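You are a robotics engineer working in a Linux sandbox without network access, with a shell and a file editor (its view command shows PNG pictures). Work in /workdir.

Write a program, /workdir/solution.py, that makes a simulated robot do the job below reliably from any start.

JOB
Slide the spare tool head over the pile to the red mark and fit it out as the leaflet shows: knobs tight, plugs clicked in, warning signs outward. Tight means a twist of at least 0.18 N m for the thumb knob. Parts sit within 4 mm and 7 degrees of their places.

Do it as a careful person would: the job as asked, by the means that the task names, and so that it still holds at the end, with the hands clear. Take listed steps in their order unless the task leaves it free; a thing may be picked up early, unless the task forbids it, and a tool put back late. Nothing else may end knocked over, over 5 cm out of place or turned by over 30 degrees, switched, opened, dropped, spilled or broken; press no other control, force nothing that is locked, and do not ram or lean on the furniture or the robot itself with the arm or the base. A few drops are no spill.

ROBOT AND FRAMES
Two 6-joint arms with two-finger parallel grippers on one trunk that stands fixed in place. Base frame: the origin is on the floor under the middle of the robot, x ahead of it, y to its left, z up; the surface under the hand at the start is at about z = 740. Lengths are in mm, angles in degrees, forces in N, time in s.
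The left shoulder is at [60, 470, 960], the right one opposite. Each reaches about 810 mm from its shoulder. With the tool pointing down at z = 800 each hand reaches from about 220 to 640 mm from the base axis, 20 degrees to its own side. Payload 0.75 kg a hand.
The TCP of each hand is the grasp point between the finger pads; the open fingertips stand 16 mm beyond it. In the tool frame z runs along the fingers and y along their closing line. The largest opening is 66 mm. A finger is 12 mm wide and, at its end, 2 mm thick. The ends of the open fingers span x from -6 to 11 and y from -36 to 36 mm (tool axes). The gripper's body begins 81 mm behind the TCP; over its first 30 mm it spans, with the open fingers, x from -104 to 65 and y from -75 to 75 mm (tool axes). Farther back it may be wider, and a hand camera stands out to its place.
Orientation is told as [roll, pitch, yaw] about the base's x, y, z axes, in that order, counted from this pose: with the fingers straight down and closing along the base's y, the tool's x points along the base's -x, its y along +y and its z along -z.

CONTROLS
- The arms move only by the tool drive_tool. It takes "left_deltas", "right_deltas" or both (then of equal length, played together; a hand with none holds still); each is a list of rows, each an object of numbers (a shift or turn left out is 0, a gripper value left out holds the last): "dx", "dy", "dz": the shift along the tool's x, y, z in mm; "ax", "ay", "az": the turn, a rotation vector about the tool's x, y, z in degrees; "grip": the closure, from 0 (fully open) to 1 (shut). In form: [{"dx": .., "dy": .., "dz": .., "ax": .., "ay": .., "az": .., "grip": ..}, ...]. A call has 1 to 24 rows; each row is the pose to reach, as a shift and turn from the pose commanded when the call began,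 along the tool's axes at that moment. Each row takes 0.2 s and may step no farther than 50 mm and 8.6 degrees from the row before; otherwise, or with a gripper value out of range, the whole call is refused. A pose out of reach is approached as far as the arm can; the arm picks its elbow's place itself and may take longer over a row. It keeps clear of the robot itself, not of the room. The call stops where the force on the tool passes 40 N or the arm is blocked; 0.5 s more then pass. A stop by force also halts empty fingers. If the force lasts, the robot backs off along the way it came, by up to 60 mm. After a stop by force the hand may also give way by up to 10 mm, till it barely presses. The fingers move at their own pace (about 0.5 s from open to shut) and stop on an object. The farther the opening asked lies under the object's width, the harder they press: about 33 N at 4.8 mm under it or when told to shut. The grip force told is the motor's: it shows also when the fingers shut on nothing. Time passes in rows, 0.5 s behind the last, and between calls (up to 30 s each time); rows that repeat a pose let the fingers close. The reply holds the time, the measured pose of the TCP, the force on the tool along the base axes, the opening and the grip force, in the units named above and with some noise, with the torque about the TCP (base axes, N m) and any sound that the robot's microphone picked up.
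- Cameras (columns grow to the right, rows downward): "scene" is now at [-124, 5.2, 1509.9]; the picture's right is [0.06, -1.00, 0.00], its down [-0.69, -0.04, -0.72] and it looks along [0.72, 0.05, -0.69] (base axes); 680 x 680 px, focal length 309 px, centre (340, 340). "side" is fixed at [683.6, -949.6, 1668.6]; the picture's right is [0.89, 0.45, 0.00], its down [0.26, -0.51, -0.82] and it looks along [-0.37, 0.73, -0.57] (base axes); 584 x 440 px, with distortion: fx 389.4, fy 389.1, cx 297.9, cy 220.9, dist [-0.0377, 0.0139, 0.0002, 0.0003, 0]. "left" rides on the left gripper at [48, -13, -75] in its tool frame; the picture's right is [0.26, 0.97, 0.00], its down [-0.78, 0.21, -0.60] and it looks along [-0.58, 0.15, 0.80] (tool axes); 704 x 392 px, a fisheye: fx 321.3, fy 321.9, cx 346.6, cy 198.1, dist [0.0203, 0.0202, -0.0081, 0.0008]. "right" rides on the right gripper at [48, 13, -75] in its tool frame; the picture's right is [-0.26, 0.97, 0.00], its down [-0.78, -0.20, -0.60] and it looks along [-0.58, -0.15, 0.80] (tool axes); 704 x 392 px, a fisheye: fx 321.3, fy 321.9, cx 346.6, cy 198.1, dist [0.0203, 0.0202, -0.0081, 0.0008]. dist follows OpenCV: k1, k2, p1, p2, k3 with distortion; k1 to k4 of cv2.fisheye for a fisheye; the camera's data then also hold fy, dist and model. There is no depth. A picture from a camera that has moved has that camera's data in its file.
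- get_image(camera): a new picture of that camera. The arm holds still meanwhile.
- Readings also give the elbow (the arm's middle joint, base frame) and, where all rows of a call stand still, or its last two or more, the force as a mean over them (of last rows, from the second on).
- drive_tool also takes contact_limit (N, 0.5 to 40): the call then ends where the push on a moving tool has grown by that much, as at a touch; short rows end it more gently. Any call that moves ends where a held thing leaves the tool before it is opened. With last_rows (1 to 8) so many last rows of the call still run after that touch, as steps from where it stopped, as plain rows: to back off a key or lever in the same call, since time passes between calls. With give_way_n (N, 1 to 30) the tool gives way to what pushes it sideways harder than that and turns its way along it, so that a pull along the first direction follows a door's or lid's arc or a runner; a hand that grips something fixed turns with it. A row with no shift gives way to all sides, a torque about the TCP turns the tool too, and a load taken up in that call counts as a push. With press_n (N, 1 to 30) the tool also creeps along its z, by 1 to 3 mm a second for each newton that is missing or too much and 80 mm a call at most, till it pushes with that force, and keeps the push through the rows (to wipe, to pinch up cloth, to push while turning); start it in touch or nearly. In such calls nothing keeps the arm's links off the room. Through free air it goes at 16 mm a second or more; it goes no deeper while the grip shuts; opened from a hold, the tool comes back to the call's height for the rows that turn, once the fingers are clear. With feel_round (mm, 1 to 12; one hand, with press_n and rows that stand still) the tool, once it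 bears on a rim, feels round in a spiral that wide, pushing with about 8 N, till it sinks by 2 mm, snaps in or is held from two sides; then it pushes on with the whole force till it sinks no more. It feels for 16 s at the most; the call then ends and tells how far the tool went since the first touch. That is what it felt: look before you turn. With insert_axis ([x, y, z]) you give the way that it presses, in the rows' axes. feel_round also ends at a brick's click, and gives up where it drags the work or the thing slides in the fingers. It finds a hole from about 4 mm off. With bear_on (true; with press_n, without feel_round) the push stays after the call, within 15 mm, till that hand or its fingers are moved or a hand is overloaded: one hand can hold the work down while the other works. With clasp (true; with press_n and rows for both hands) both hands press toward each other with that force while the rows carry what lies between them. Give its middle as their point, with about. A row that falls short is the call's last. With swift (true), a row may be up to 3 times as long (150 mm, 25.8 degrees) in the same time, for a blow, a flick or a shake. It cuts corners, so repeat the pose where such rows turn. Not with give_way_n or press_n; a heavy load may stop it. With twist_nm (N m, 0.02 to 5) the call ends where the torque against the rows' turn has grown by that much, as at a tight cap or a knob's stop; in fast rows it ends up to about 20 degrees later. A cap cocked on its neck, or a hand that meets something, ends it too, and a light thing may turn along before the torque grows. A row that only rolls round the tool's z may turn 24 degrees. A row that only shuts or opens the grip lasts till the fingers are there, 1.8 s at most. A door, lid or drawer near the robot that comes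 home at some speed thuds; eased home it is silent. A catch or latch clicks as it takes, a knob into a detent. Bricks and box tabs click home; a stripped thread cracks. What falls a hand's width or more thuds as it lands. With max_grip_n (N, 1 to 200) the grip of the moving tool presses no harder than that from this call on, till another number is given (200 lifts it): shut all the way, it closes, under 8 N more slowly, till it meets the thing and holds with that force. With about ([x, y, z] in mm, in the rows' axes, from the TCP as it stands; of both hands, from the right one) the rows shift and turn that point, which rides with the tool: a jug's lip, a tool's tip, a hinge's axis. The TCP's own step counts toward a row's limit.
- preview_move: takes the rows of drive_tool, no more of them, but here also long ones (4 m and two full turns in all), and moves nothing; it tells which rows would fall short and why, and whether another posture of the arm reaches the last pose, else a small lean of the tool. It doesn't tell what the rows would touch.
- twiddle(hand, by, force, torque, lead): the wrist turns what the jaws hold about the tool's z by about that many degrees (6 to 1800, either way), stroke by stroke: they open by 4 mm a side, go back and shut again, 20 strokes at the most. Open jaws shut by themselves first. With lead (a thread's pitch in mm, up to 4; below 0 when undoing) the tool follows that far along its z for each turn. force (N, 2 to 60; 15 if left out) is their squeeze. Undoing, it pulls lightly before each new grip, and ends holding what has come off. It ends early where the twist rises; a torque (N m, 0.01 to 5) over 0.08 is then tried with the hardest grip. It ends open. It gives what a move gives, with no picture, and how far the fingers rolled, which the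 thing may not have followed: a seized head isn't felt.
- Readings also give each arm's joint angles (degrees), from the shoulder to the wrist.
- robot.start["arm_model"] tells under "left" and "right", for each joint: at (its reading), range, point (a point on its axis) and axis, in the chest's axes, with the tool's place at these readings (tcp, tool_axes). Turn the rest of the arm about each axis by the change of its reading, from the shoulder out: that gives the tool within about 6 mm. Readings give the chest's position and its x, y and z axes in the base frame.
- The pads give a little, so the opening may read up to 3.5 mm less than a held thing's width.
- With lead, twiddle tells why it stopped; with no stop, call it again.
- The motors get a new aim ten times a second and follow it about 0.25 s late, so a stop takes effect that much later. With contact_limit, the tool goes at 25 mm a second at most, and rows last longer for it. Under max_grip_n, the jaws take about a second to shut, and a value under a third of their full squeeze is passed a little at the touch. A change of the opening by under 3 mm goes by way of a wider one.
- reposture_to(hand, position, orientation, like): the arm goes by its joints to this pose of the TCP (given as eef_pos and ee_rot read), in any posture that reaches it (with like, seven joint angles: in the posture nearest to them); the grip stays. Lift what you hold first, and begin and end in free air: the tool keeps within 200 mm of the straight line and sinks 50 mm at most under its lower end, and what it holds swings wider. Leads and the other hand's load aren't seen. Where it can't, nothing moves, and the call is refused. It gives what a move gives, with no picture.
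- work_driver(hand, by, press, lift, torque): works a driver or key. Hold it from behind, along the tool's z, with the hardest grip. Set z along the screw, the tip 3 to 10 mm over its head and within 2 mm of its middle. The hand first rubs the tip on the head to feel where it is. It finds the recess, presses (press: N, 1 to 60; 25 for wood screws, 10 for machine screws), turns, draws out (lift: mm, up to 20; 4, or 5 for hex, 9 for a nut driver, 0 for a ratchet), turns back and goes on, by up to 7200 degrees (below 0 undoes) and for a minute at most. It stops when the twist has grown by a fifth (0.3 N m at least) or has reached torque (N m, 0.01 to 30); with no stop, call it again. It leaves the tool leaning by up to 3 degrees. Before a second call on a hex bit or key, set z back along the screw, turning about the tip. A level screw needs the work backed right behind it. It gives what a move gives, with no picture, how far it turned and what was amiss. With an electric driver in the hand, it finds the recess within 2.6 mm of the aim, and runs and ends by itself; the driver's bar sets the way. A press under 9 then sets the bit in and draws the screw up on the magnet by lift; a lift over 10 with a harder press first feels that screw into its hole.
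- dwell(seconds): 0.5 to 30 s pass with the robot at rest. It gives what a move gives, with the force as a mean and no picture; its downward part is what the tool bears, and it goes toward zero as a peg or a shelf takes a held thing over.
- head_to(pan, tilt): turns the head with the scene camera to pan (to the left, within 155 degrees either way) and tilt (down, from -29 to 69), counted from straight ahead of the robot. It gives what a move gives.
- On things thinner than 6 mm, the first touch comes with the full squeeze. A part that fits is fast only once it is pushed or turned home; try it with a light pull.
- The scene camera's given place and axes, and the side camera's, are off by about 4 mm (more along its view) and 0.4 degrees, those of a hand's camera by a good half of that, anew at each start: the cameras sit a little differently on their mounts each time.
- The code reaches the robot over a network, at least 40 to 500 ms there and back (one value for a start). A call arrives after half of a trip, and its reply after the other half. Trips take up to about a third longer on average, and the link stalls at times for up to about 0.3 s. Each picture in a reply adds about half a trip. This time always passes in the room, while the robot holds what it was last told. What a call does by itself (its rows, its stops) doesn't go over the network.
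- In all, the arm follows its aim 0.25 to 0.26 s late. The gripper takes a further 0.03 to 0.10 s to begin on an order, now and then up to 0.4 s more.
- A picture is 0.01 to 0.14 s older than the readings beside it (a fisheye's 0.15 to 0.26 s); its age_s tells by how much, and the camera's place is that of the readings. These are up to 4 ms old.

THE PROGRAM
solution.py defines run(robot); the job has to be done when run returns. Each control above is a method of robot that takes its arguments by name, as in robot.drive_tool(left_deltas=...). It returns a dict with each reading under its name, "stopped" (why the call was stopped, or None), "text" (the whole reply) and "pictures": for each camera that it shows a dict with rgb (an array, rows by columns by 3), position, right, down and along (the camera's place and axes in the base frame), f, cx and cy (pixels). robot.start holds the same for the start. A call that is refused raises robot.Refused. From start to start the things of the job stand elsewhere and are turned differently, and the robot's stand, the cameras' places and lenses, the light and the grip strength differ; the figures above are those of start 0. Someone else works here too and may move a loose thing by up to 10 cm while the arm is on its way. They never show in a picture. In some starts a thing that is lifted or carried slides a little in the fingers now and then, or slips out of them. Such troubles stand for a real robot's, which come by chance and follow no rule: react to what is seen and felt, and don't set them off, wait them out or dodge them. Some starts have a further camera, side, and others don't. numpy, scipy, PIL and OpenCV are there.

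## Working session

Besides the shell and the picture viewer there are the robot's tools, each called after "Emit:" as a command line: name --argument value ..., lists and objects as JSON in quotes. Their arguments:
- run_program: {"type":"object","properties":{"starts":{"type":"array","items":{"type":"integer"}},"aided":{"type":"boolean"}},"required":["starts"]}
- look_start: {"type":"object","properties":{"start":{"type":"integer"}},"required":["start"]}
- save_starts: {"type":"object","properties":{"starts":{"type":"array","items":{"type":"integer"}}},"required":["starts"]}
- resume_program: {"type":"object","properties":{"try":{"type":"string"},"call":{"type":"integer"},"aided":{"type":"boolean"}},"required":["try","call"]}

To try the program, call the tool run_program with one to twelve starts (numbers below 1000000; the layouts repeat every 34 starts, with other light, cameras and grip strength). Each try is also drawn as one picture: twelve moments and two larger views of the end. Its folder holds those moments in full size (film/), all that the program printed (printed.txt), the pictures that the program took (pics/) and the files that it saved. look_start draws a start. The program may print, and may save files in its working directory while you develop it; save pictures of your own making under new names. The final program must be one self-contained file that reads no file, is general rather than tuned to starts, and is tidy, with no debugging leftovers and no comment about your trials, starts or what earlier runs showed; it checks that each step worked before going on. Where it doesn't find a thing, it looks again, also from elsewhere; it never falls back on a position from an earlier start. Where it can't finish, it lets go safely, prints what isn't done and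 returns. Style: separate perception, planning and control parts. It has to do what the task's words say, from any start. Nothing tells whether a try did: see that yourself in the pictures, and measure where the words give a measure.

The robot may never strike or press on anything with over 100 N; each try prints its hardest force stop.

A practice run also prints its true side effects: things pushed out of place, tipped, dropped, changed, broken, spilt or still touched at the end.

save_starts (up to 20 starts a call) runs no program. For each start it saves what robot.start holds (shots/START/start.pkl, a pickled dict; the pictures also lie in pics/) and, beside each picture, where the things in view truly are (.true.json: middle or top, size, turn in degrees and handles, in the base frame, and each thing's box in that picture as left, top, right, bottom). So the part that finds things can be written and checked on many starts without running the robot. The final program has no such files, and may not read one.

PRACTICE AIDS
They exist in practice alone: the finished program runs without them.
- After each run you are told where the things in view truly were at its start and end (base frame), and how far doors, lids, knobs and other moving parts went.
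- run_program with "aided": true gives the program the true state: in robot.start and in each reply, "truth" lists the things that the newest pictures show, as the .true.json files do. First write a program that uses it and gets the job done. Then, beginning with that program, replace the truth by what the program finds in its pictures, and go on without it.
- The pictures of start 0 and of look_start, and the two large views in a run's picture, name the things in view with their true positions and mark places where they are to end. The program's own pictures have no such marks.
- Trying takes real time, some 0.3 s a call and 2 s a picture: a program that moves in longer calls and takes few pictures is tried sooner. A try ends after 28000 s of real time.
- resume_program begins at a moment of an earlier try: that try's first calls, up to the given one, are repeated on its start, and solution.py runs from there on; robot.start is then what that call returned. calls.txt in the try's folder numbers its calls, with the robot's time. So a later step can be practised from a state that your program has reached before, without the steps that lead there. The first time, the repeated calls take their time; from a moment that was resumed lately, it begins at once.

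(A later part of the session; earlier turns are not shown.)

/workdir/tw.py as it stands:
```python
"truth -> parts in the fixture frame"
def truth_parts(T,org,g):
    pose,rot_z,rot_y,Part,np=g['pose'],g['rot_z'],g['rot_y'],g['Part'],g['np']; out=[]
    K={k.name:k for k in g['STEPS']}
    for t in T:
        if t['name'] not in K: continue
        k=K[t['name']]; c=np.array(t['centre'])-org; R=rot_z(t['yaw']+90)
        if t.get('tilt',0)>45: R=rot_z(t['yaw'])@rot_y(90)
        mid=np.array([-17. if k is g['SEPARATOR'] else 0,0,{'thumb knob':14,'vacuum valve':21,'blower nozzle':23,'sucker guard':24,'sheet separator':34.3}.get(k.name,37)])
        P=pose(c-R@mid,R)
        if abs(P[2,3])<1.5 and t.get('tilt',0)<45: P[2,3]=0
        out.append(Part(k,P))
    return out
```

```bash
cd /workdir; cat runs/024_start10/log.txt | cut -c1-220; cat runs/024_start10/printed.txt | tail -5
```

```text
                 ~~~~~^^^^^^^^^^
  File "solution.py", line 1786, in _drive
    s=snd(a.reading); DATA.append((a.side,a.reading['time_s'],sys._getframe(2).f_code.co_name,a.linkage.joints(np.array(x[0])),a.joints,a.width,a.part is not None,r,a.read('wrist_force'),a.read('moment')))
                                                                                                                                                ^^^^^^
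AttributeError: 'Arm' object has no attribute 'part'
```

```bash
cd /workdir && wc -l src/* *.py && cat e1.py e4.py
```

```text
    14 src/00_head.py
   257 src/10_geometry.py
    76 src/15_linkage.py
    50 src/20_models.py
    64 src/22_fixture.py
   107 src/24_parts.py
    60 src/30_bench.py
   209 src/40_camera.py
   137 src/42_calibration.py
    67 src/44_parts_seen.py
   261 src/50_planning.py
   195 src/60_arm.py
   258 src/70_hand.py
    29 ba0.py
     8 build.py
    12 crop.py
    35 dev.py
    74 e1.py
    26 e2.py
    20 e3.py
    17 e4.py
     9 em.py
    20 em2.py
    19 em3.py
    57 fb.py
    40 fix2.py
    12 fix3.py
    14 fix4.py
    26 fixfit.py
    17 fr.py
    23 fr2.py
    12 h1.py
     9 j1.py
     8 j2.py
    23 j3.py
    12 j4.py
    28 j5.py
     7 lay.py
    16 mkviews.py
    17 mont.py
    22 p1.py
    42 partfit.py
    21 partfit2.py
    82 pb.py
    37 pba.py
    16 plot.py
  1848 solution.py
     6 t1.py
    10 t2.py
    28 t3.py
    14 t4.py
    22 t5.py
     7 truth.py
    13 tw.py
    31 vis.py
    47 xarm.py
    73 xlib.py
    11 zoom.py
  4675 total
# experiment harness (dev only)
import os,pickle,sys,time,traceback
sys.path.insert(0,'/workdir')
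from tw import truth_parts
np.set_printoptions(suppress=True,precision=2,linewidth=170)
N=[0]; _log=open('log.txt','w')
def log(*a): print(*a,file=_log,flush=True)
def f2(x): return np.array2string(np.array(x,float),precision=1,separator=' ')
def snd(r): return [l[:150] for l in r['text'].split('\n') if l and not l.startswith(('left_','right_','time_s','chest','head pan','stops so far','left joints','right joints'))]
def save(v,tag,**extra):
    os.makedirs('cap',exist_ok=True); N[0]+=1
    pickle.dump(dict(rgb=v.rgb,focal=v.focal,centre=v.centre,warp=v.warp,pose=v.pose,mount=v.mount,width=v.width,**extra),open(f'cap/{N[0]:03d}_{tag}.pkl','wb')); return N[0]
def wrap_(owner,name,after):
    f=getattr(owner,name) if not isinstance(owner,dict) else owner[name]
    def g(*a,**k):
        r=f(*a,**k); after(r,*a,**k); return r
    if isinstance(owner,dict): owner[name]=g
    else: setattr(owner,name,g)
G=globals(); LAST={}; DATA=[]; T0=time.time()
wrap_(Arm,'picture',lambda v,a:DATA.append((a.side,a.reading['time_s'],'picture',None,a.joints,a.width,a.part is not None,True,None,None)))
def dump(): pickle.dump(DATA,open('data.pkl','wb')); log('real time',round(time.time()-T0))
def _held(r,v,kind,hold,screens):
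    h,f=r; p=pose(apply(inverse(hold),PINCH)); n=save(v,'held',kind=kind.name,where=v.tool@h,things=[w for b,w in screens[:1]])
    log(f'   [{n}] held',f2(twist_between(hold@p,h@p)),round(f.support,2),f.count,'cam',v.fit and round(v.fit.support,2),'w',v.width)
wrap_(G,'fit_held',_held)
def _stand(r,v,part,screens,*x,**k):
    w,f=r; n=save(v,'pre',kind=part.kind.name,where=w); log(f'   [{n}] pre',f2(twist_between(part.pose,w)),round(f.support,2),f.count,'cam',v.fit and (round(v.fit.support,2),v.fit.count))
wrap_(G,'fit_standing',_stand)
def _drive(r,a,*x,**k):
    s=snd(a.reading); DATA.append((a.side,a.reading['time_s'],sys._getframe(2).f_code.co_name,a.linkage.joints(np.array(x[0])),a.joints,a.width,a.part is not None,r,a.read('wrist_force'),a.read('moment')))
    if s: log('   !',a.side,a.reading['time_s'],s)
wrap_(Arm,'drive',_drive)
def _lower(r,a,place,off,*x,**k): log('   tip to',f2(off),f2(a.tip_miss(place)),a.read('wrist_force'))
wrap_(Hand,'shift_tip',_lower)
def _settle(r,a,place,off,*x,**k): log('   settle',f2(off),f2(a.tip_miss(place)-off),r)
wrap_(Hand,'settle_tip',_settle)
def _seated(r,v,part,screens):
    w,f=r; n=save(v,'seated',kind=part.kind.name,where=w); log(f'   [{n}] seated',f2(twist_between(part.pose,w)),'z',round(w[2,3],1),round(f.support,2),f.count,'cam',v.fit and round(v.fit.support,2))
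wrap_(G,'fit_seated',_seated)
wrap_(Bench,'move_head',lambda r,b,d:log('   HEAD moved',round(d,1),'to',round(b.head[1,3],1)))
wrap_(Arm,'press',lambda r,a,F,*x:norm(F) and log('   press',F[2],a.read('wrist_force'),f2(a.tool[:3,3])))
def look_pose(arm,target,R,dist,mix=.4):
    m=arm.calibration.seen_mount; c=m[:3,3]; d=unit(m[:3,2]*(1-mix)-unit(c)*mix)
    return pose(np.array(target)-R@(c+d*dist),R)
def which_start(robot):
    import glob
    for f in glob.glob('/workdir/shots/*/start.pkl'):
        s=pickle.load(open(f,'rb'))
        if np.abs(np.array(s['left_eef_pos'])-robot.start['left_eef_pos']).max()<1 and np.abs(np.array(s['right_eef_pos'])-robot.start['right_eef_pos']).max()<1: return int(f.split('/')[-2])
def setup(robot,sides=('left','right')):
    from truth import things
    s=int(os.getcwd().split('start')[-1])%34 if 'start' in os.getcwd() else which_start(robot)
    T=things(s); h=[t for t in T if t['name']=='spare tool head'][0]; org=np.array([h['centre'][0]+1,h['centre'][1]-1,740.])
    B=Bench(pose(-org)); B.parts=truth_parts(T,org,globals()); H={}
    for side in('left','right'):
        a=H[side]=Hand(robot,side,B); a.calibration.start_from(B.base); a.calibration.covariance[6,6]=a.calibration.covariance[7,7]=25; a.calibration.covariance[11,11]=.3
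        a.anchor(B.base@pose((330,a.outward*400,1060),leaning(-a.outward*15,10)))
    for side in sides:
        a=H[side]; C=a.calibration; V=[]; sg=a.outward
        for tgt,daz,lean,dist in(((0,0,100),0,5,260),((-20,sg*90,100),35,0,220),((0,-sg*40,100),-35,20,200),((-20,sg*60,100),-40,-10,240),((10,0,100),40,25,170),((-30,sg*40,100),0,-5,170)):
            R=leaning(heading(vec(*tgt)-C.shoulder)+sg*daz,lean); T=a.planner._raised(look_pose(a,tgt,R,dist),200)
            a.go(T); v=a.look(); save(v,'cal'); a.drift=np.eye(4); V.append(v)
        for _ in range(2):
            ms=[]
            for v in V:
                v.mount=C.mount if _==0 else C.seen_mount; m,sup=fit_mount(v); ms.append(twist_between(C.mount,m))
            C.seen_mount=nudged(C.mount,np.median(ms,0),C.mount[:3,3])
        log(side,[v.fit and round(v.fit.support,2) for v in V],C.errors[:6],np.median(ms,0),np.std(ms,0))
        a.park()
    return B,H,org
def truth_now(a,org,name):
    r=a.robot.get_image(camera=a.side); T=r.get('truth') or []
    if isinstance(T,dict): T=T.get('things',T)
    return [(t['name'][:8],f2(np.array(t['centre'])-org),t.get('yaw'),t.get('tilt')) for t in T if t['name'] in name]
def run(robot):
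    rng=np.random.default_rng(1); A=[Arm(robot,s) for s in('left','right')]; tip=vec(-15,0,55)
    for a,sg in zip(A,(1,-1)):
      a.anchor(pose((400,sg*470,1000),leaning(0,10)))
      for D,lean,z in((420,10,900),(560,15,900),(660,35,900),(640,22,900)):
        E=[];F=[]
        for rep in range(4):
            T=pose((60+D*np.cos(np.radians(15)),sg*(470+D*np.sin(np.radians(15))),z),leaning(sg*15+rng.uniform(-25,25),lean))
            a.travel([shifted(T,(-20,0,40)),shifted(T,8*UP)]); g=apply(T,tip)+np.r_[rng.normal(size=2),0]; e=[apply(a.tool,tip)-apply(shifted(T,8*UP),tip)]
            robot.dwell(seconds=1); a._note(robot.dwell(seconds=.5)); c=time.process_time()
            while time.process_time()<c+1: pass
            for h in(6,3,.5,-5):
                a.glide(g+h*UP-apply(a.tool,tip),tip,3); e.append(apply(a.tool,tip)-g-h*UP)
            E.append(e)
        E=np.array(E); log(a.side,D,lean,round(float(a.linkage.stretch(T))),'lat',np.sqrt((E[...,:2]**2).sum(2).mean(0)),'max',np.linalg.norm(E[...,:2],axis=2).max(0),'z',np.sqrt((E[...,2]**2).mean(0)),'bias',a.bias)
    a.travel([pose((500,-470,950),leaning(0,0))]); t=a.reading['time_s']; T=a.tool
    r=a.travel([nudged(T,vec(0,0,0,0,0,k),T[:3,3]) for k in(70,140)],swift=True); r=a.travel([nudged(T,vec(0,0,0,0,0,k),T[:3,3]) for k in(70,0,-70,-140)],swift=True); log(r,a.reading['time_s']-t,twist_between(nudged(T,vec(0,0,0,0,0,-140),T[:3,3]),a.tool))
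```

```bash
cd /workdir && cat src/00_head.py src/10_geometry.py src/15_linkage.py src/60_arm.py
```

```text
"""Slide the spare tool head to the red mark and fit it out as its leaflet shows.

Lengths are in mm and angles in degrees. Poses are 4 x 4 matrices. The file has
five parts: geometry, models, perception, planning and control; run() is last.
"""
import copy
import itertools
import time

import cv2
import numpy as np
from scipy.spatial import ConvexHull
from scipy.spatial.transform import Rotation


# =============================================================================
# Geometry
# =============================================================================

UP = np.array([0.0, 0.0, 1.0])


def vec(*values):
    return np.array(values, float)


def unit(v):
    return v / (np.linalg.norm(v, axis=-1, keepdims=True) + 1e-12)


def norm(v):
    return float(np.linalg.norm(v))


def wrap(angle, period=360.0):
    return (angle + period / 2) % period - period / 2


def turn(rotvec):
    """Rotation matrix of a rotation vector."""
    return cv2.Rodrigues(np.radians(np.asarray(rotvec, float)))[0]


def turn_vector(matrix):
    return Rotation.from_matrix(matrix[:3, :3]).as_rotvec(degrees=True)


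def rot_y(angle):
    return turn([0, angle, 0])


def rot_z(angle):
    return turn([0, 0, angle])


def pose(position=(0, 0, 0), rotation=None):
    matrix = np.eye(4)
    matrix[:3, 3] = position
    if rotation is not None:
        matrix[:3, :3] = rotation
    return matrix


def inverse(matrix):
    return pose(-matrix[:3, :3].T @ matrix[:3, 3], matrix[:3, :3].T)


def apply(matrix, points):
    return np.asarray(points, float) @ matrix[:3, :3].T + matrix[:3, 3]


def shifted(matrix, offset):
    return pose(offset) @ matrix


def nudged(matrix, twist, pivot):
    """The pose turned about a pivot by twist[3:], then shifted by twist[:3]."""
    rotation = turn(twist[3:])
    return pose(twist[:3] + pivot - rotation @ pivot, rotation) @ matrix


def twist_between(start, end):
    """Shift and turn, along the outer axes, that take one pose to another."""
    return np.r_[end[:3, 3] - start[:3, 3], turn_vector(end[:3, :3] @ start[:3, :3].T)]


def blend(start, end, share):
    return nudged(start, share * twist_between(start, end), start[:3, 3])


def heading(v):
    return float(np.degrees(np.arctan2(v[1], v[0])))


def angle_between(a, b):
    return float(np.degrees(np.arccos(np.clip(unit(a) @ unit(b), -1, 1))))


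def aligning(a, b):
    """The least rotation that takes direction a to direction b."""
    axis = np.cross(a, b)
    if norm(axis) < 1e-9:
        axis = np.cross(a, [0.6, 0.8, 0.0])
    return turn(unit(axis) * angle_between(a, b))


class Body:
    """A rigid thing: convex solids that hide and block, and the edges it shows.

    Every solid and edge carries the name of a colour of PALETTE.
    """

    def __init__(self, step):
        self.step = step            # spacing of the edge samples
        self.hulls = []             # (plane normals, plane offsets)
        self.drums = []             # upright cylinders: x, y, radius, z0, z1
        self.flanks = []            # cone flanks: x, y, r0, z0, r1, z1
        self.hull_corners, self.hull_colours, self.drum_colours = [], [], []
        self.points, self.tangents = np.zeros((0, 3)), np.zeros((0, 3))
        self.faces = np.zeros((0, 2, 3))    # the normals beside an edge that shows only in outline
        self.corners = np.zeros((0, 3))

    def _add_edge(self, points, tangents, faces=0.0):
        self.points = np.vstack([self.points, points])
        self.tangents = np.vstack([self.tangents, tangents])
        self.faces = np.vstack([self.faces, faces + np.zeros((len(points), 2, 3))])

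    def _include(self, corners):
        self.corners = np.vstack([self.corners, corners])
        self.half = np.ptp(self.corners, axis=0) / 2
        self.middle, self.radius = self.corners.min(0) + self.half, norm(self.half)

    def lines(self, corners, closed=False):
        corners = np.array(corners, float)
        ends = np.roll(corners, -1, 0) if closed else corners[1:]
        for a, b in zip(corners, ends):
            count = max(1, round(norm(b - a) / self.step))
            share = (np.arange(count)[:, None] + 0.5) / count
            self._add_edge(a + share * (b - a), np.tile(unit(b - a), (count, 1)))
        return self

    def rectangle(self, xs, ys, z):
        return self.lines([(xs[i], ys[j], z) for i, j in ((0, 0), (1, 0), (1, 1), (0, 1))], True)

    def circle(self, x, y, z, radius, slopes=np.zeros((2, 2))):
        """A level circle. With the (outward, upward) normals beside it, it shows only in outline."""
        count = max(14, round(2 * np.pi * radius / min(self.step, 3.0)))
        a = np.arange(count) * 2 * np.pi / count
        out = np.c_[np.cos(a), np.sin(a), 0 * a]
        self._add_edge((x, y, z) + radius * out, np.cross(UP, out),
                       out[:, None] * slopes[:, :1] + UP * slopes[:, 1:])
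        return self

    def hull(self, corners, colour):
        planes = np.unique(ConvexHull(corners).equations.round(6), axis=0)
        self.hulls.append((planes[:, :3], -planes[:, 3]))
        self.hull_corners.append(corners)
        self.hull_colours.append(colour)
        self._include(corners)
        return self

    def box(self, xs, ys, zs, colour, edges=True):
        self.hull(np.array(list(itertools.product(xs, ys, zs)), float), colour)
        if edges:
            self.rectangle(xs, ys, zs[0]).rectangle(xs, ys, zs[1])
            for x, y in itertools.product(xs, ys):
                self.lines([(x, y, zs[0]), (x, y, zs[1])])
        return self

    def lathe(self, profile, x=0.0, y=0.0):
        """A turned solid, from points (radius, z, colour from there on) that run upward."""
        points = vec((0, profile[0][1]), *[point[:2] for point in profile], (0, profile[-1][1]))
        slopes = unit(np.diff(points, axis=0)[:, ::-1] * (1, -1))
        for i, (radius, z, colour) in enumerate(profile):
            same = colour == profile[max(i - 1, 0)][2]
            self.circle(x, y, z, radius, slopes[i:i + 2] * same)
            self._include([(x + u * radius, y + v * radius, z) for u in (1, -1) for v in (1, -1)])
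        for (r0, z0, colour), (r1, z1, _) in zip(profile, profile[1:]):
            if z1 > z0 + 0.7:
                self.flanks.append((x, y, r0, z0, r1, z1))
                slices = 1 + int(min(abs(r1 - r0) / 1.6, (z1 - z0) / 1.4))
                zs, rs = np.linspace(z0, z1, slices + 1), np.linspace(r0, r1, slices + 1)
                self.drums += [(x, y, min(rs[i:i + 2]), *zs[i:i + 2]) for i in range(slices)]
                self.drum_colours += [colour] * slices
        return self

    def strip(self, section, half):
        """The edges of a section of (x, z) points, drawn out by half to either side."""
        for side in (half, -half):
            self.lines([(x, side, z) for x, z in section], True)
        for x, z in section:
            self.lines([(x, -half, z), (x, half, z)])
        return self

    def outline(self, eye):
        """Edge samples and their tangents, with the flanks' outlines as seen from eye."""
        shown = np.einsum("pfi,pi->pf", self.faces, eye - self.points).prod(1) <= 0
        points, tangents = [self.points[shown]], [self.tangents[shown]]
        for x, y, r0, z0, r1, z1 in self.flanks:
            count = round((z1 - z0) / self.step)
            away = vec(eye[0] - x, eye[1] - y)
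            cosine = (r0 + (r1 - r0) * (eye[2] - z0) / (z1 - z0)) / (norm(away) + 1e-9)
            if count == 0 or abs(cosine) > 0.95:
                continue
            share = (np.arange(count)[:, None] + 0.5) / count
            for sign in (1, -1):
                a = np.arctan2(away[1], away[0]) + sign * np.arccos(cosine)
                low, high = (vec(x + r * np.cos(a), y + r * np.sin(a), z)
                             for r, z in ((r0, z0), (r1, z1)))
                points.append(low + share * (high - low))
                tangents.append(np.tile(unit(high - low), (count, 1)))
        return np.vstack(points), np.vstack(tangents)

    def entries(self, eye, rays, grow=0.0):
        """For each solid, the multiple of each ray at which it enters (inf: it misses)."""
        found = []
        with np.errstate(divide="ignore", invalid="ignore"):
            for normals, offsets in self.hulls:
                rate = rays @ normals.T + 1e-12
                reach = (offsets + grow - normals @ eye) / rate
                near = np.where(rate < 0, reach, 0).max(1).clip(0)
                far = np.where(rate > 0, reach, np.inf).min(1)
                found.append(np.where(near < far, near, np.inf)[None])
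            if self.drums:
                x, y, radius, z0, z1 = np.array(self.drums).T[:, :, None]
                dx, dy = eye[0] - x, eye[1] - y
                a = rays[:, 0] ** 2 + rays[:, 1] ** 2 + 1e-12
                b = dx * rays[:, 0] + dy * rays[:, 1]
                root = np.sqrt(b * b - a * (dx * dx + dy * dy - (radius + grow) ** 2))
                low, high = (z0 - grow - eye[2]) / rays[:, 2], (z1 + grow - eye[2]) / rays[:, 2]
                near = np.maximum((-b - root) / a, np.minimum(low, high)).clip(0)
                far = np.minimum((-b + root) / a, np.maximum(low, high))
                found.append(np.where(near < far, near, np.inf))
        return np.vstack(found)

    def hides(self, eye, points, grow):
        return self.entries(eye, points - eye, grow).min(0) < 1.0

    def skin(self, spacing):
        """Points spread over the outer surface, with the solids' edges among them."""
        found = []
        for corners in self.hull_corners:
            for a, b, c in corners[ConvexHull(corners).simplices]:
                count = int(2 * max(norm(b - a), norm(c - a), norm(c - b)) / spacing) + 1
                i, j = np.triu_indices(count + 1)
                found.append(a + np.outer(i, b - a) / count + np.outer(count - j, c - a) / count)
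        for x, y, radius, z0, z1 in self.drums:
            a, z = np.meshgrid(np.linspace(0, 2 * np.pi, 24), np.linspace(z0, z1, 12))
            found.append(np.c_[x + radius * np.cos(a.ravel()), y + radius * np.sin(a.ravel()), z.ravel()])
        points = np.vstack(found)
        points = points[self.distance(points) > -0.01]
        points = points[np.argsort(-np.linalg.norm(points - points.mean(0), axis=1))]
        return points[np.unique(np.floor(points / spacing), axis=0, return_index=True)[1]]

    def distance(self, points):
        """Distance from each point to the nearest solid (negative inside)."""
        least = np.full(len(points), np.inf)
        for normals, offsets in self.hulls:
            over = points @ normals.T - offsets
            if len(offsets) == 6:
                gap = np.linalg.norm(over.clip(0), axis=1) + over.max(1).clip(None, 0)
            else:
                gap = over.max(1)
            least = np.minimum(least, gap)
        for x, y, radius, z0, z1 in self.drums:
            out = np.hypot(points[:, 0] - x, points[:, 1] - y) - radius
            off = np.maximum(z0 - points[:, 2], points[:, 2] - z1)
            gap = np.hypot(out.clip(0), off.clip(0)) + np.maximum(out, off).clip(None, 0)
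            least = np.minimum(least, gap)
        return least



DOWNWARD = np.diag([-1.0, 1.0, -1.0])       # the tool's axes at roll, pitch and yaw 0


def leaning(azimuth, lean):
    """Tool axes with the fingers pointing down and, by lean, toward an azimuth."""
    return rot_z(azimuth) @ rot_y(-lean) @ DOWNWARD


class Linkage:
    """One arm's joints: waist, shoulder, elbow, forearm roll, wrist pitch, wrist roll."""

    UPPER, FORE, HAND = vec(59.55, 0, 300), 300.0, 199.8
    AXES = np.eye(3)[[2, 1, 1, 2, 1, 2]]
    FULL_STRETCH = 605.4    # from the shoulder to the wrist
    STRETCH = 602.0         # the most that is planned for

    def __init__(self, shoulder):
        self.shoulder = np.array(shoulder, float)

    def frames(self, joints):
        """The frame of each joint, and last that of the tool."""
        links = [0 * UP, self.UPPER, 0 * UP, self.FORE * UP, 0 * UP, self.HAND * UP]
        chain = [pose(self.shoulder)]
        for axis, angle, link in zip(self.AXES, joints, links):
            chain.append(chain[-1] @ pose(rotation=turn(axis * angle)) @ pose(link))
        return chain

    def tool(self, joints):
        return self.frames(joints)[-1]

    def jacobian(self, joints):
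        """Twist of the tool per degree of each joint."""
        *frames, tool = self.frames(joints)
        axes = np.array([f[:3, :3] @ axis for f, axis in zip(frames, self.AXES)])
        levers = tool[:3, 3] - np.array([f[:3, 3] for f in frames])
        return np.c_[np.radians(np.cross(axes, levers)), axes].T

    def wrist(self, tools):
        """The wrist's place as seen from the shoulder; takes stacks of poses too."""
        return tools[..., :3, 3] - self.HAND * tools[..., :3, 2] - self.shoulder

    def stretch(self, tools):
        return np.linalg.norm(self.wrist(tools), axis=-1)

    def joints(self, tools):
        """Joint angles, elbow up, for a pose or a stack of poses."""
        x, y, z = np.moveaxis(self.wrist(tools), -1, 0)
        a, b, c = norm(self.UPPER), self.FORE, self.stretch(tools)
        crank = np.arctan2(self.UPPER[0], self.UPPER[2])
        waist = np.arctan2(y, x)
        rise = np.arccos(np.clip((a * a + c * c - b * b) / (2 * a * c), -1, 1))
        shoulder = np.arctan2(np.hypot(x, y), z) - rise - crank
        elbow = np.arccos(np.clip((c * c - a * a - b * b) / (2 * a * b), -1, 1)) + crank
        forearm = Rotation.from_euler("ZY", np.stack([waist, shoulder + elbow], -1)).as_matrix()
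        m = np.swapaxes(forearm, -1, -2) @ tools[..., :3, :3]
        return np.degrees(np.stack([
            waist, shoulder, elbow, np.arctan2(m[..., 1, 2], m[..., 0, 2]),
            np.arccos(m[..., 2, 2].clip(-1, 1)), np.arctan2(m[..., 2, 1], -m[..., 2, 0])], -1))

    def strain(self, tools):
        """How awkward the poses are: 0 when easy, inf out of reach or near a joint's end."""
        _, shoulder, elbow, *wrist = np.moveaxis(self.joints(tools), -1, 0)
        roll, pitch, spin = np.abs(wrist)
        stretch = (self.stretch(tools) - 545) / (self.STRETCH - 545)
        loads = np.array([stretch, stretch, stretch, (shoulder - 55) / 13, (elbow - 135) / 17, (roll - 50) / 55,
                          (32 - pitch) / 18, (pitch - 105) / 17, (spin - 110) / 58])
        return np.where(loads.max(0) <= 1, (loads.clip(0) ** 2).sum(0) + (roll + spin) / 200, np.inf)

    def pulled_in(self, tool, spare):
        """The pose, drawn level toward the shoulder as far as the reach demands."""
        wrist = self.wrist(tool)
        room = np.sqrt((self.STRETCH - spare) ** 2 - wrist[2] ** 2)
        level = wrist * (1, 1, 0)
        return shifted(tool, -unit(level) * max(0.0, norm(level) - room))


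# =============================================================================
# Control: one arm
# =============================================================================

class Trouble(Exception):
    """Something did not go as planned; the step may be tried again."""


class Arm:
    """Moves one arm in the fixture's frame, allowing for the sag and play of its joints.

    A joint rests while its aim lies within its play of a certain lead over it, and is
    dragged along beyond that. Within the play it creeps slowly toward the middle.
    """

    SAG = vec(0, 2.65, 0.8, 0, 1.5, 0)                  # degrees per metre of lever
    PLAY, PLAY_BY_LEVER = vec(0.19, 0.1, 0.52, 0.15, 0.28, 0.2), vec(0, 1.8, 0, 0, 0, 0)
    CREEP = vec(0.07, 0.02, 0.11, 0.04, 0.11, 0.07)     # share of the way to the middle, per second
    STIFFNESS = vec(100, 280, 500, 20, 55, 20)          # N m per radian

    def __init__(self, robot, side):
        self.robot, self.side = robot, side
        self.outward = 1 if side == "left" else -1
        self.linkage = Linkage(vec(*robot.start["chest position"]) + robot.start["arm_model"][side]["point"][1])
        self._note(robot.start)
        camera = View(robot.start["pictures"][side]).read_pose
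        mount = pose((47.6, -12.8 * self.outward, -75), self.read_tool[:3, :3].T @ camera[:3, :3])
        self.camera_offset = camera[:3, 3] - apply(self.read_tool, mount[:3, 3])
        self.calibration = Calibration(self.linkage, mount)
        self.command = self.read_tool       # the pose that the robot was last told, in its base frame
        self.bias = np.zeros(6)             # what the last moves added to the joints' leads
        self.drift = np.eye(4)              # what the last picture added to the calibration
        self.closure = 0.0
        self.clicked = False                # whether a click was heard since this was last reset

    # -- readings ----------------------------------------------------------------

    def _note(self, reading):
        self.reading = reading
        self.joints, self.read_at = self.linkage.joints(self.read_tool), time.process_time()

    def read(self, name):
        return self.reading[f"{self.side}_{name}"]

    @property
    def read_tool(self):
        axes = Rotation.from_euler("xyz", self.read("ee_rot"), degrees=True).as_matrix() @ DOWNWARD
        return pose(self.read("eef_pos"), axes)

    @property
    def tool(self):
        return self.drift @ self.calibration.tool(self.joints)

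    @property
    def width(self):
        return self.read("width")

    @property
    def twist(self):
        """The torque that the hand gives about its own axis, in N m."""
        return -float(self.read("moment") @ self.read_tool[:3, 2])

    def picture(self):
        """A view from the hand's camera, posed by the calibration."""
        view = View(self.robot.get_image(camera=self.side)["pictures"][self.side], self.width)
        flange = shifted(view.read_pose, -self.camera_offset) @ inverse(self.calibration.read_mount)
        self.joints, self.read_at = self.linkage.joints(flange), time.process_time()
        view.pose = self.drift @ self.calibration.camera(self.joints)
        view.mount = self.calibration.seen_mount
        return view

    # -- the joints' sag and play ------------------------------------------------

    def _slack(self, joints, force=0 * UP):
        """How far each joint's aim leads it at rest under a force, and its play about that."""
        levers = self.linkage.jacobian(joints)[:3] * np.degrees(0.001)
        give = np.degrees(force @ levers / self.STIFFNESS)
        return self.SAG * levers[2] + give, self.PLAY - self.PLAY_BY_LEVER * levers[2]

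    def _aim(self, joints, sense=0.0, force=0 * UP):
        """The command under which the joints, moving in this sense, come to rest here."""
        lead, play = self._slack(joints, force)
        return self.linkage.tool(joints + lead + play * sense)

    def _learn_bias(self, before, commands):
        """A joint that the last row dragged along shows where the edge of its play is."""
        lead, play = self._slack(self.joints)
        middles = self.linkage.joints(np.array(commands)) - lead - self.bias
        for middle in middles:
            before = before.clip(middle - play, middle + play)
        miss, strain = before - self.joints, middles[-1] - self.joints
        if np.abs(miss).max() < 1.0:
            gain = 0.6 * miss * (np.abs(middles[-1] - before) > 0.99 * play)
            self.bias = (self.bias + gain.clip(strain - play, strain + play)).clip(-0.5, 0.5)

    def _joints_for(self, tools):
        return self.calibration.joints(inverse(self.drift) @ np.array(tools))

    # -- commands ----------------------------------------------------------------

    def drive(self, aims, **options):
        """Run through the commands, a row or more for each. False if the robot stopped short."""
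        poses, last, before = [], self.command, self.joints
        longest = 3 if options.get("swift") else 1
        for aim in aims:
            step = twist_between(last, aim)
            count = 1 + int(max(norm(step[:3]) / 49, norm(step[3:]) / 8.5) / longest)
            poses += [blend(last, aim, (i + 1) / count) for i in range(count)]
            last = aim
        while poses:
            count = 8 if longest > 1 and norm(twist_between(self.command, poses[:8][-1])[3:]) > 100 else 24
            steps = [inverse(self.command) @ p for p in poses[:count]]
            rows = [dict(zip(("dx", "dy", "dz", "ax", "ay", "az", "grip"),
                             map(float, np.r_[step[:3, 3], turn_vector(step), self.closure])))
                    for step in steps]
            self._note(self.robot.drive_tool(**{f"{self.side}_deltas": rows}, **options))
            self.clicked |= any(line.startswith("heard") and ("snap" in line or "click" in line)
                                for line in self.reading["text"].splitlines())
            if self.reading["stopped"] or "out of reach" in self.reading["text"]:
                self.command = self.read_tool
                return False
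            self.command, poses = poses[:count][-1], poses[count:]
        self._learn_bias(before, aims)
        return True

    def anchor(self, tool):
        """Go to a pose by the joints; from then on the command is known."""
        self.command = self._aim(self._joints_for(tool))
        angles = Rotation.from_matrix(self.command[:3, :3] @ DOWNWARD).as_euler("xyz", degrees=True)
        self._note(self.robot.reposture_to(hand=self.side, position=self.command[:3, 3].tolist(),
                                           orientation=angles.tolist(), like=self.read("joint angles")))

    def travel(self, tools, force=0 * UP, swift=False):
        """Pass through the poses, joint by joint, bearing down with a force."""
        aims, last = [], self.joints
        for joints in self._joints_for(tools):
            change = joints - last
            sweep = self.linkage.jacobian(last + change / 2) @ change
            count = 1 + int(max(norm(sweep[:3]) / 45, norm(sweep[3:]) / (22 if swift else 8.3)))
            sense = (change / 0.1).clip(-1, 1)
            aims += [self._aim(last + change * (i + 1) / count, sense, force) for i in range(count)]
            last = joints
        return self.drive(aims + aims[-1:], swift=swift)

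    def line(self, goal, pace=12.0):
        """Go to a pose in a straight line."""
        start = self.tool
        count = 1 + int(norm(goal[:3, 3] - start[:3, 3]) / pace)
        return self.travel([blend(start, goal, (i + 1) / count) for i in range(count)])

    def glide(self, shift, point=PINCH, pace=8.0):
        """Shift a point of the tool in a straight line, and leave the commanded turn as it is.

        This is the arm's steadiest motion. The rows are found by trying them on the
        model of the joints.
        """
        command, joints, start = self.command, self.joints, apply(self.tool, point)
        lead, play = self._slack(joints)
        strain = self.linkage.joints(command) - lead - self.bias - joints
        joints = joints + strain.clip(-play, play) * self.CREEP * min(4.0, time.process_time() - self.read_at + 0.4)
        aims, count = [], 1 + int(norm(shift) / pace)
        for i in range(count):
            for _ in range(60):
                middle = self.linkage.joints(command) - lead - self.bias
                rest = (joints + (middle - joints) * self.CREEP / count).clip(middle - play, middle + play)
                miss = start + shift * (i + 1) / count - apply(self.drift @ self.calibration.tool(rest), point)
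                if norm(miss) < 0.08 or self.linkage.stretch(command) > self.linkage.FULL_STRETCH:
                    break
                command = shifted(command, 0.45 * miss @ self.calibration.stand[:3, :3])
            aims.append(command)
            joints = rest
        return self.drive(aims)

    def settle(self, goal, point, slack, tries=3):
        """Glide till a point of the tool is within slack (along x, y and z) of the goal."""
        for _ in range(tries):
            miss = goal - apply(self.tool, point)
            if norm(miss / slack) <= 1:
                return
            if not self.glide(miss, point):
                raise Trouble(f"the {self.side} hand met something")

    def press(self, force, rows=3):
        """Bear on what the tool touches with about this force; 0 takes all strain off the joints."""
        sense = np.sign(force @ self.linkage.jacobian(self.joints)[:3])
        aim = self._aim(self.joints, sense, force)
        return self.drive([blend(self.command, aim, min(1.0, (i + 1) / 2)) for i in range(rows)])

    def set_opening(self, width, squeeze=None):
        """Open or shut the fingers where the hand stands."""
        self.closure = float(np.clip(1 - width / OPENING, 0, 1))
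        options = {"max_grip_n": squeeze} if squeeze else {}
        self.drive([self.command] * 2, **options)
```

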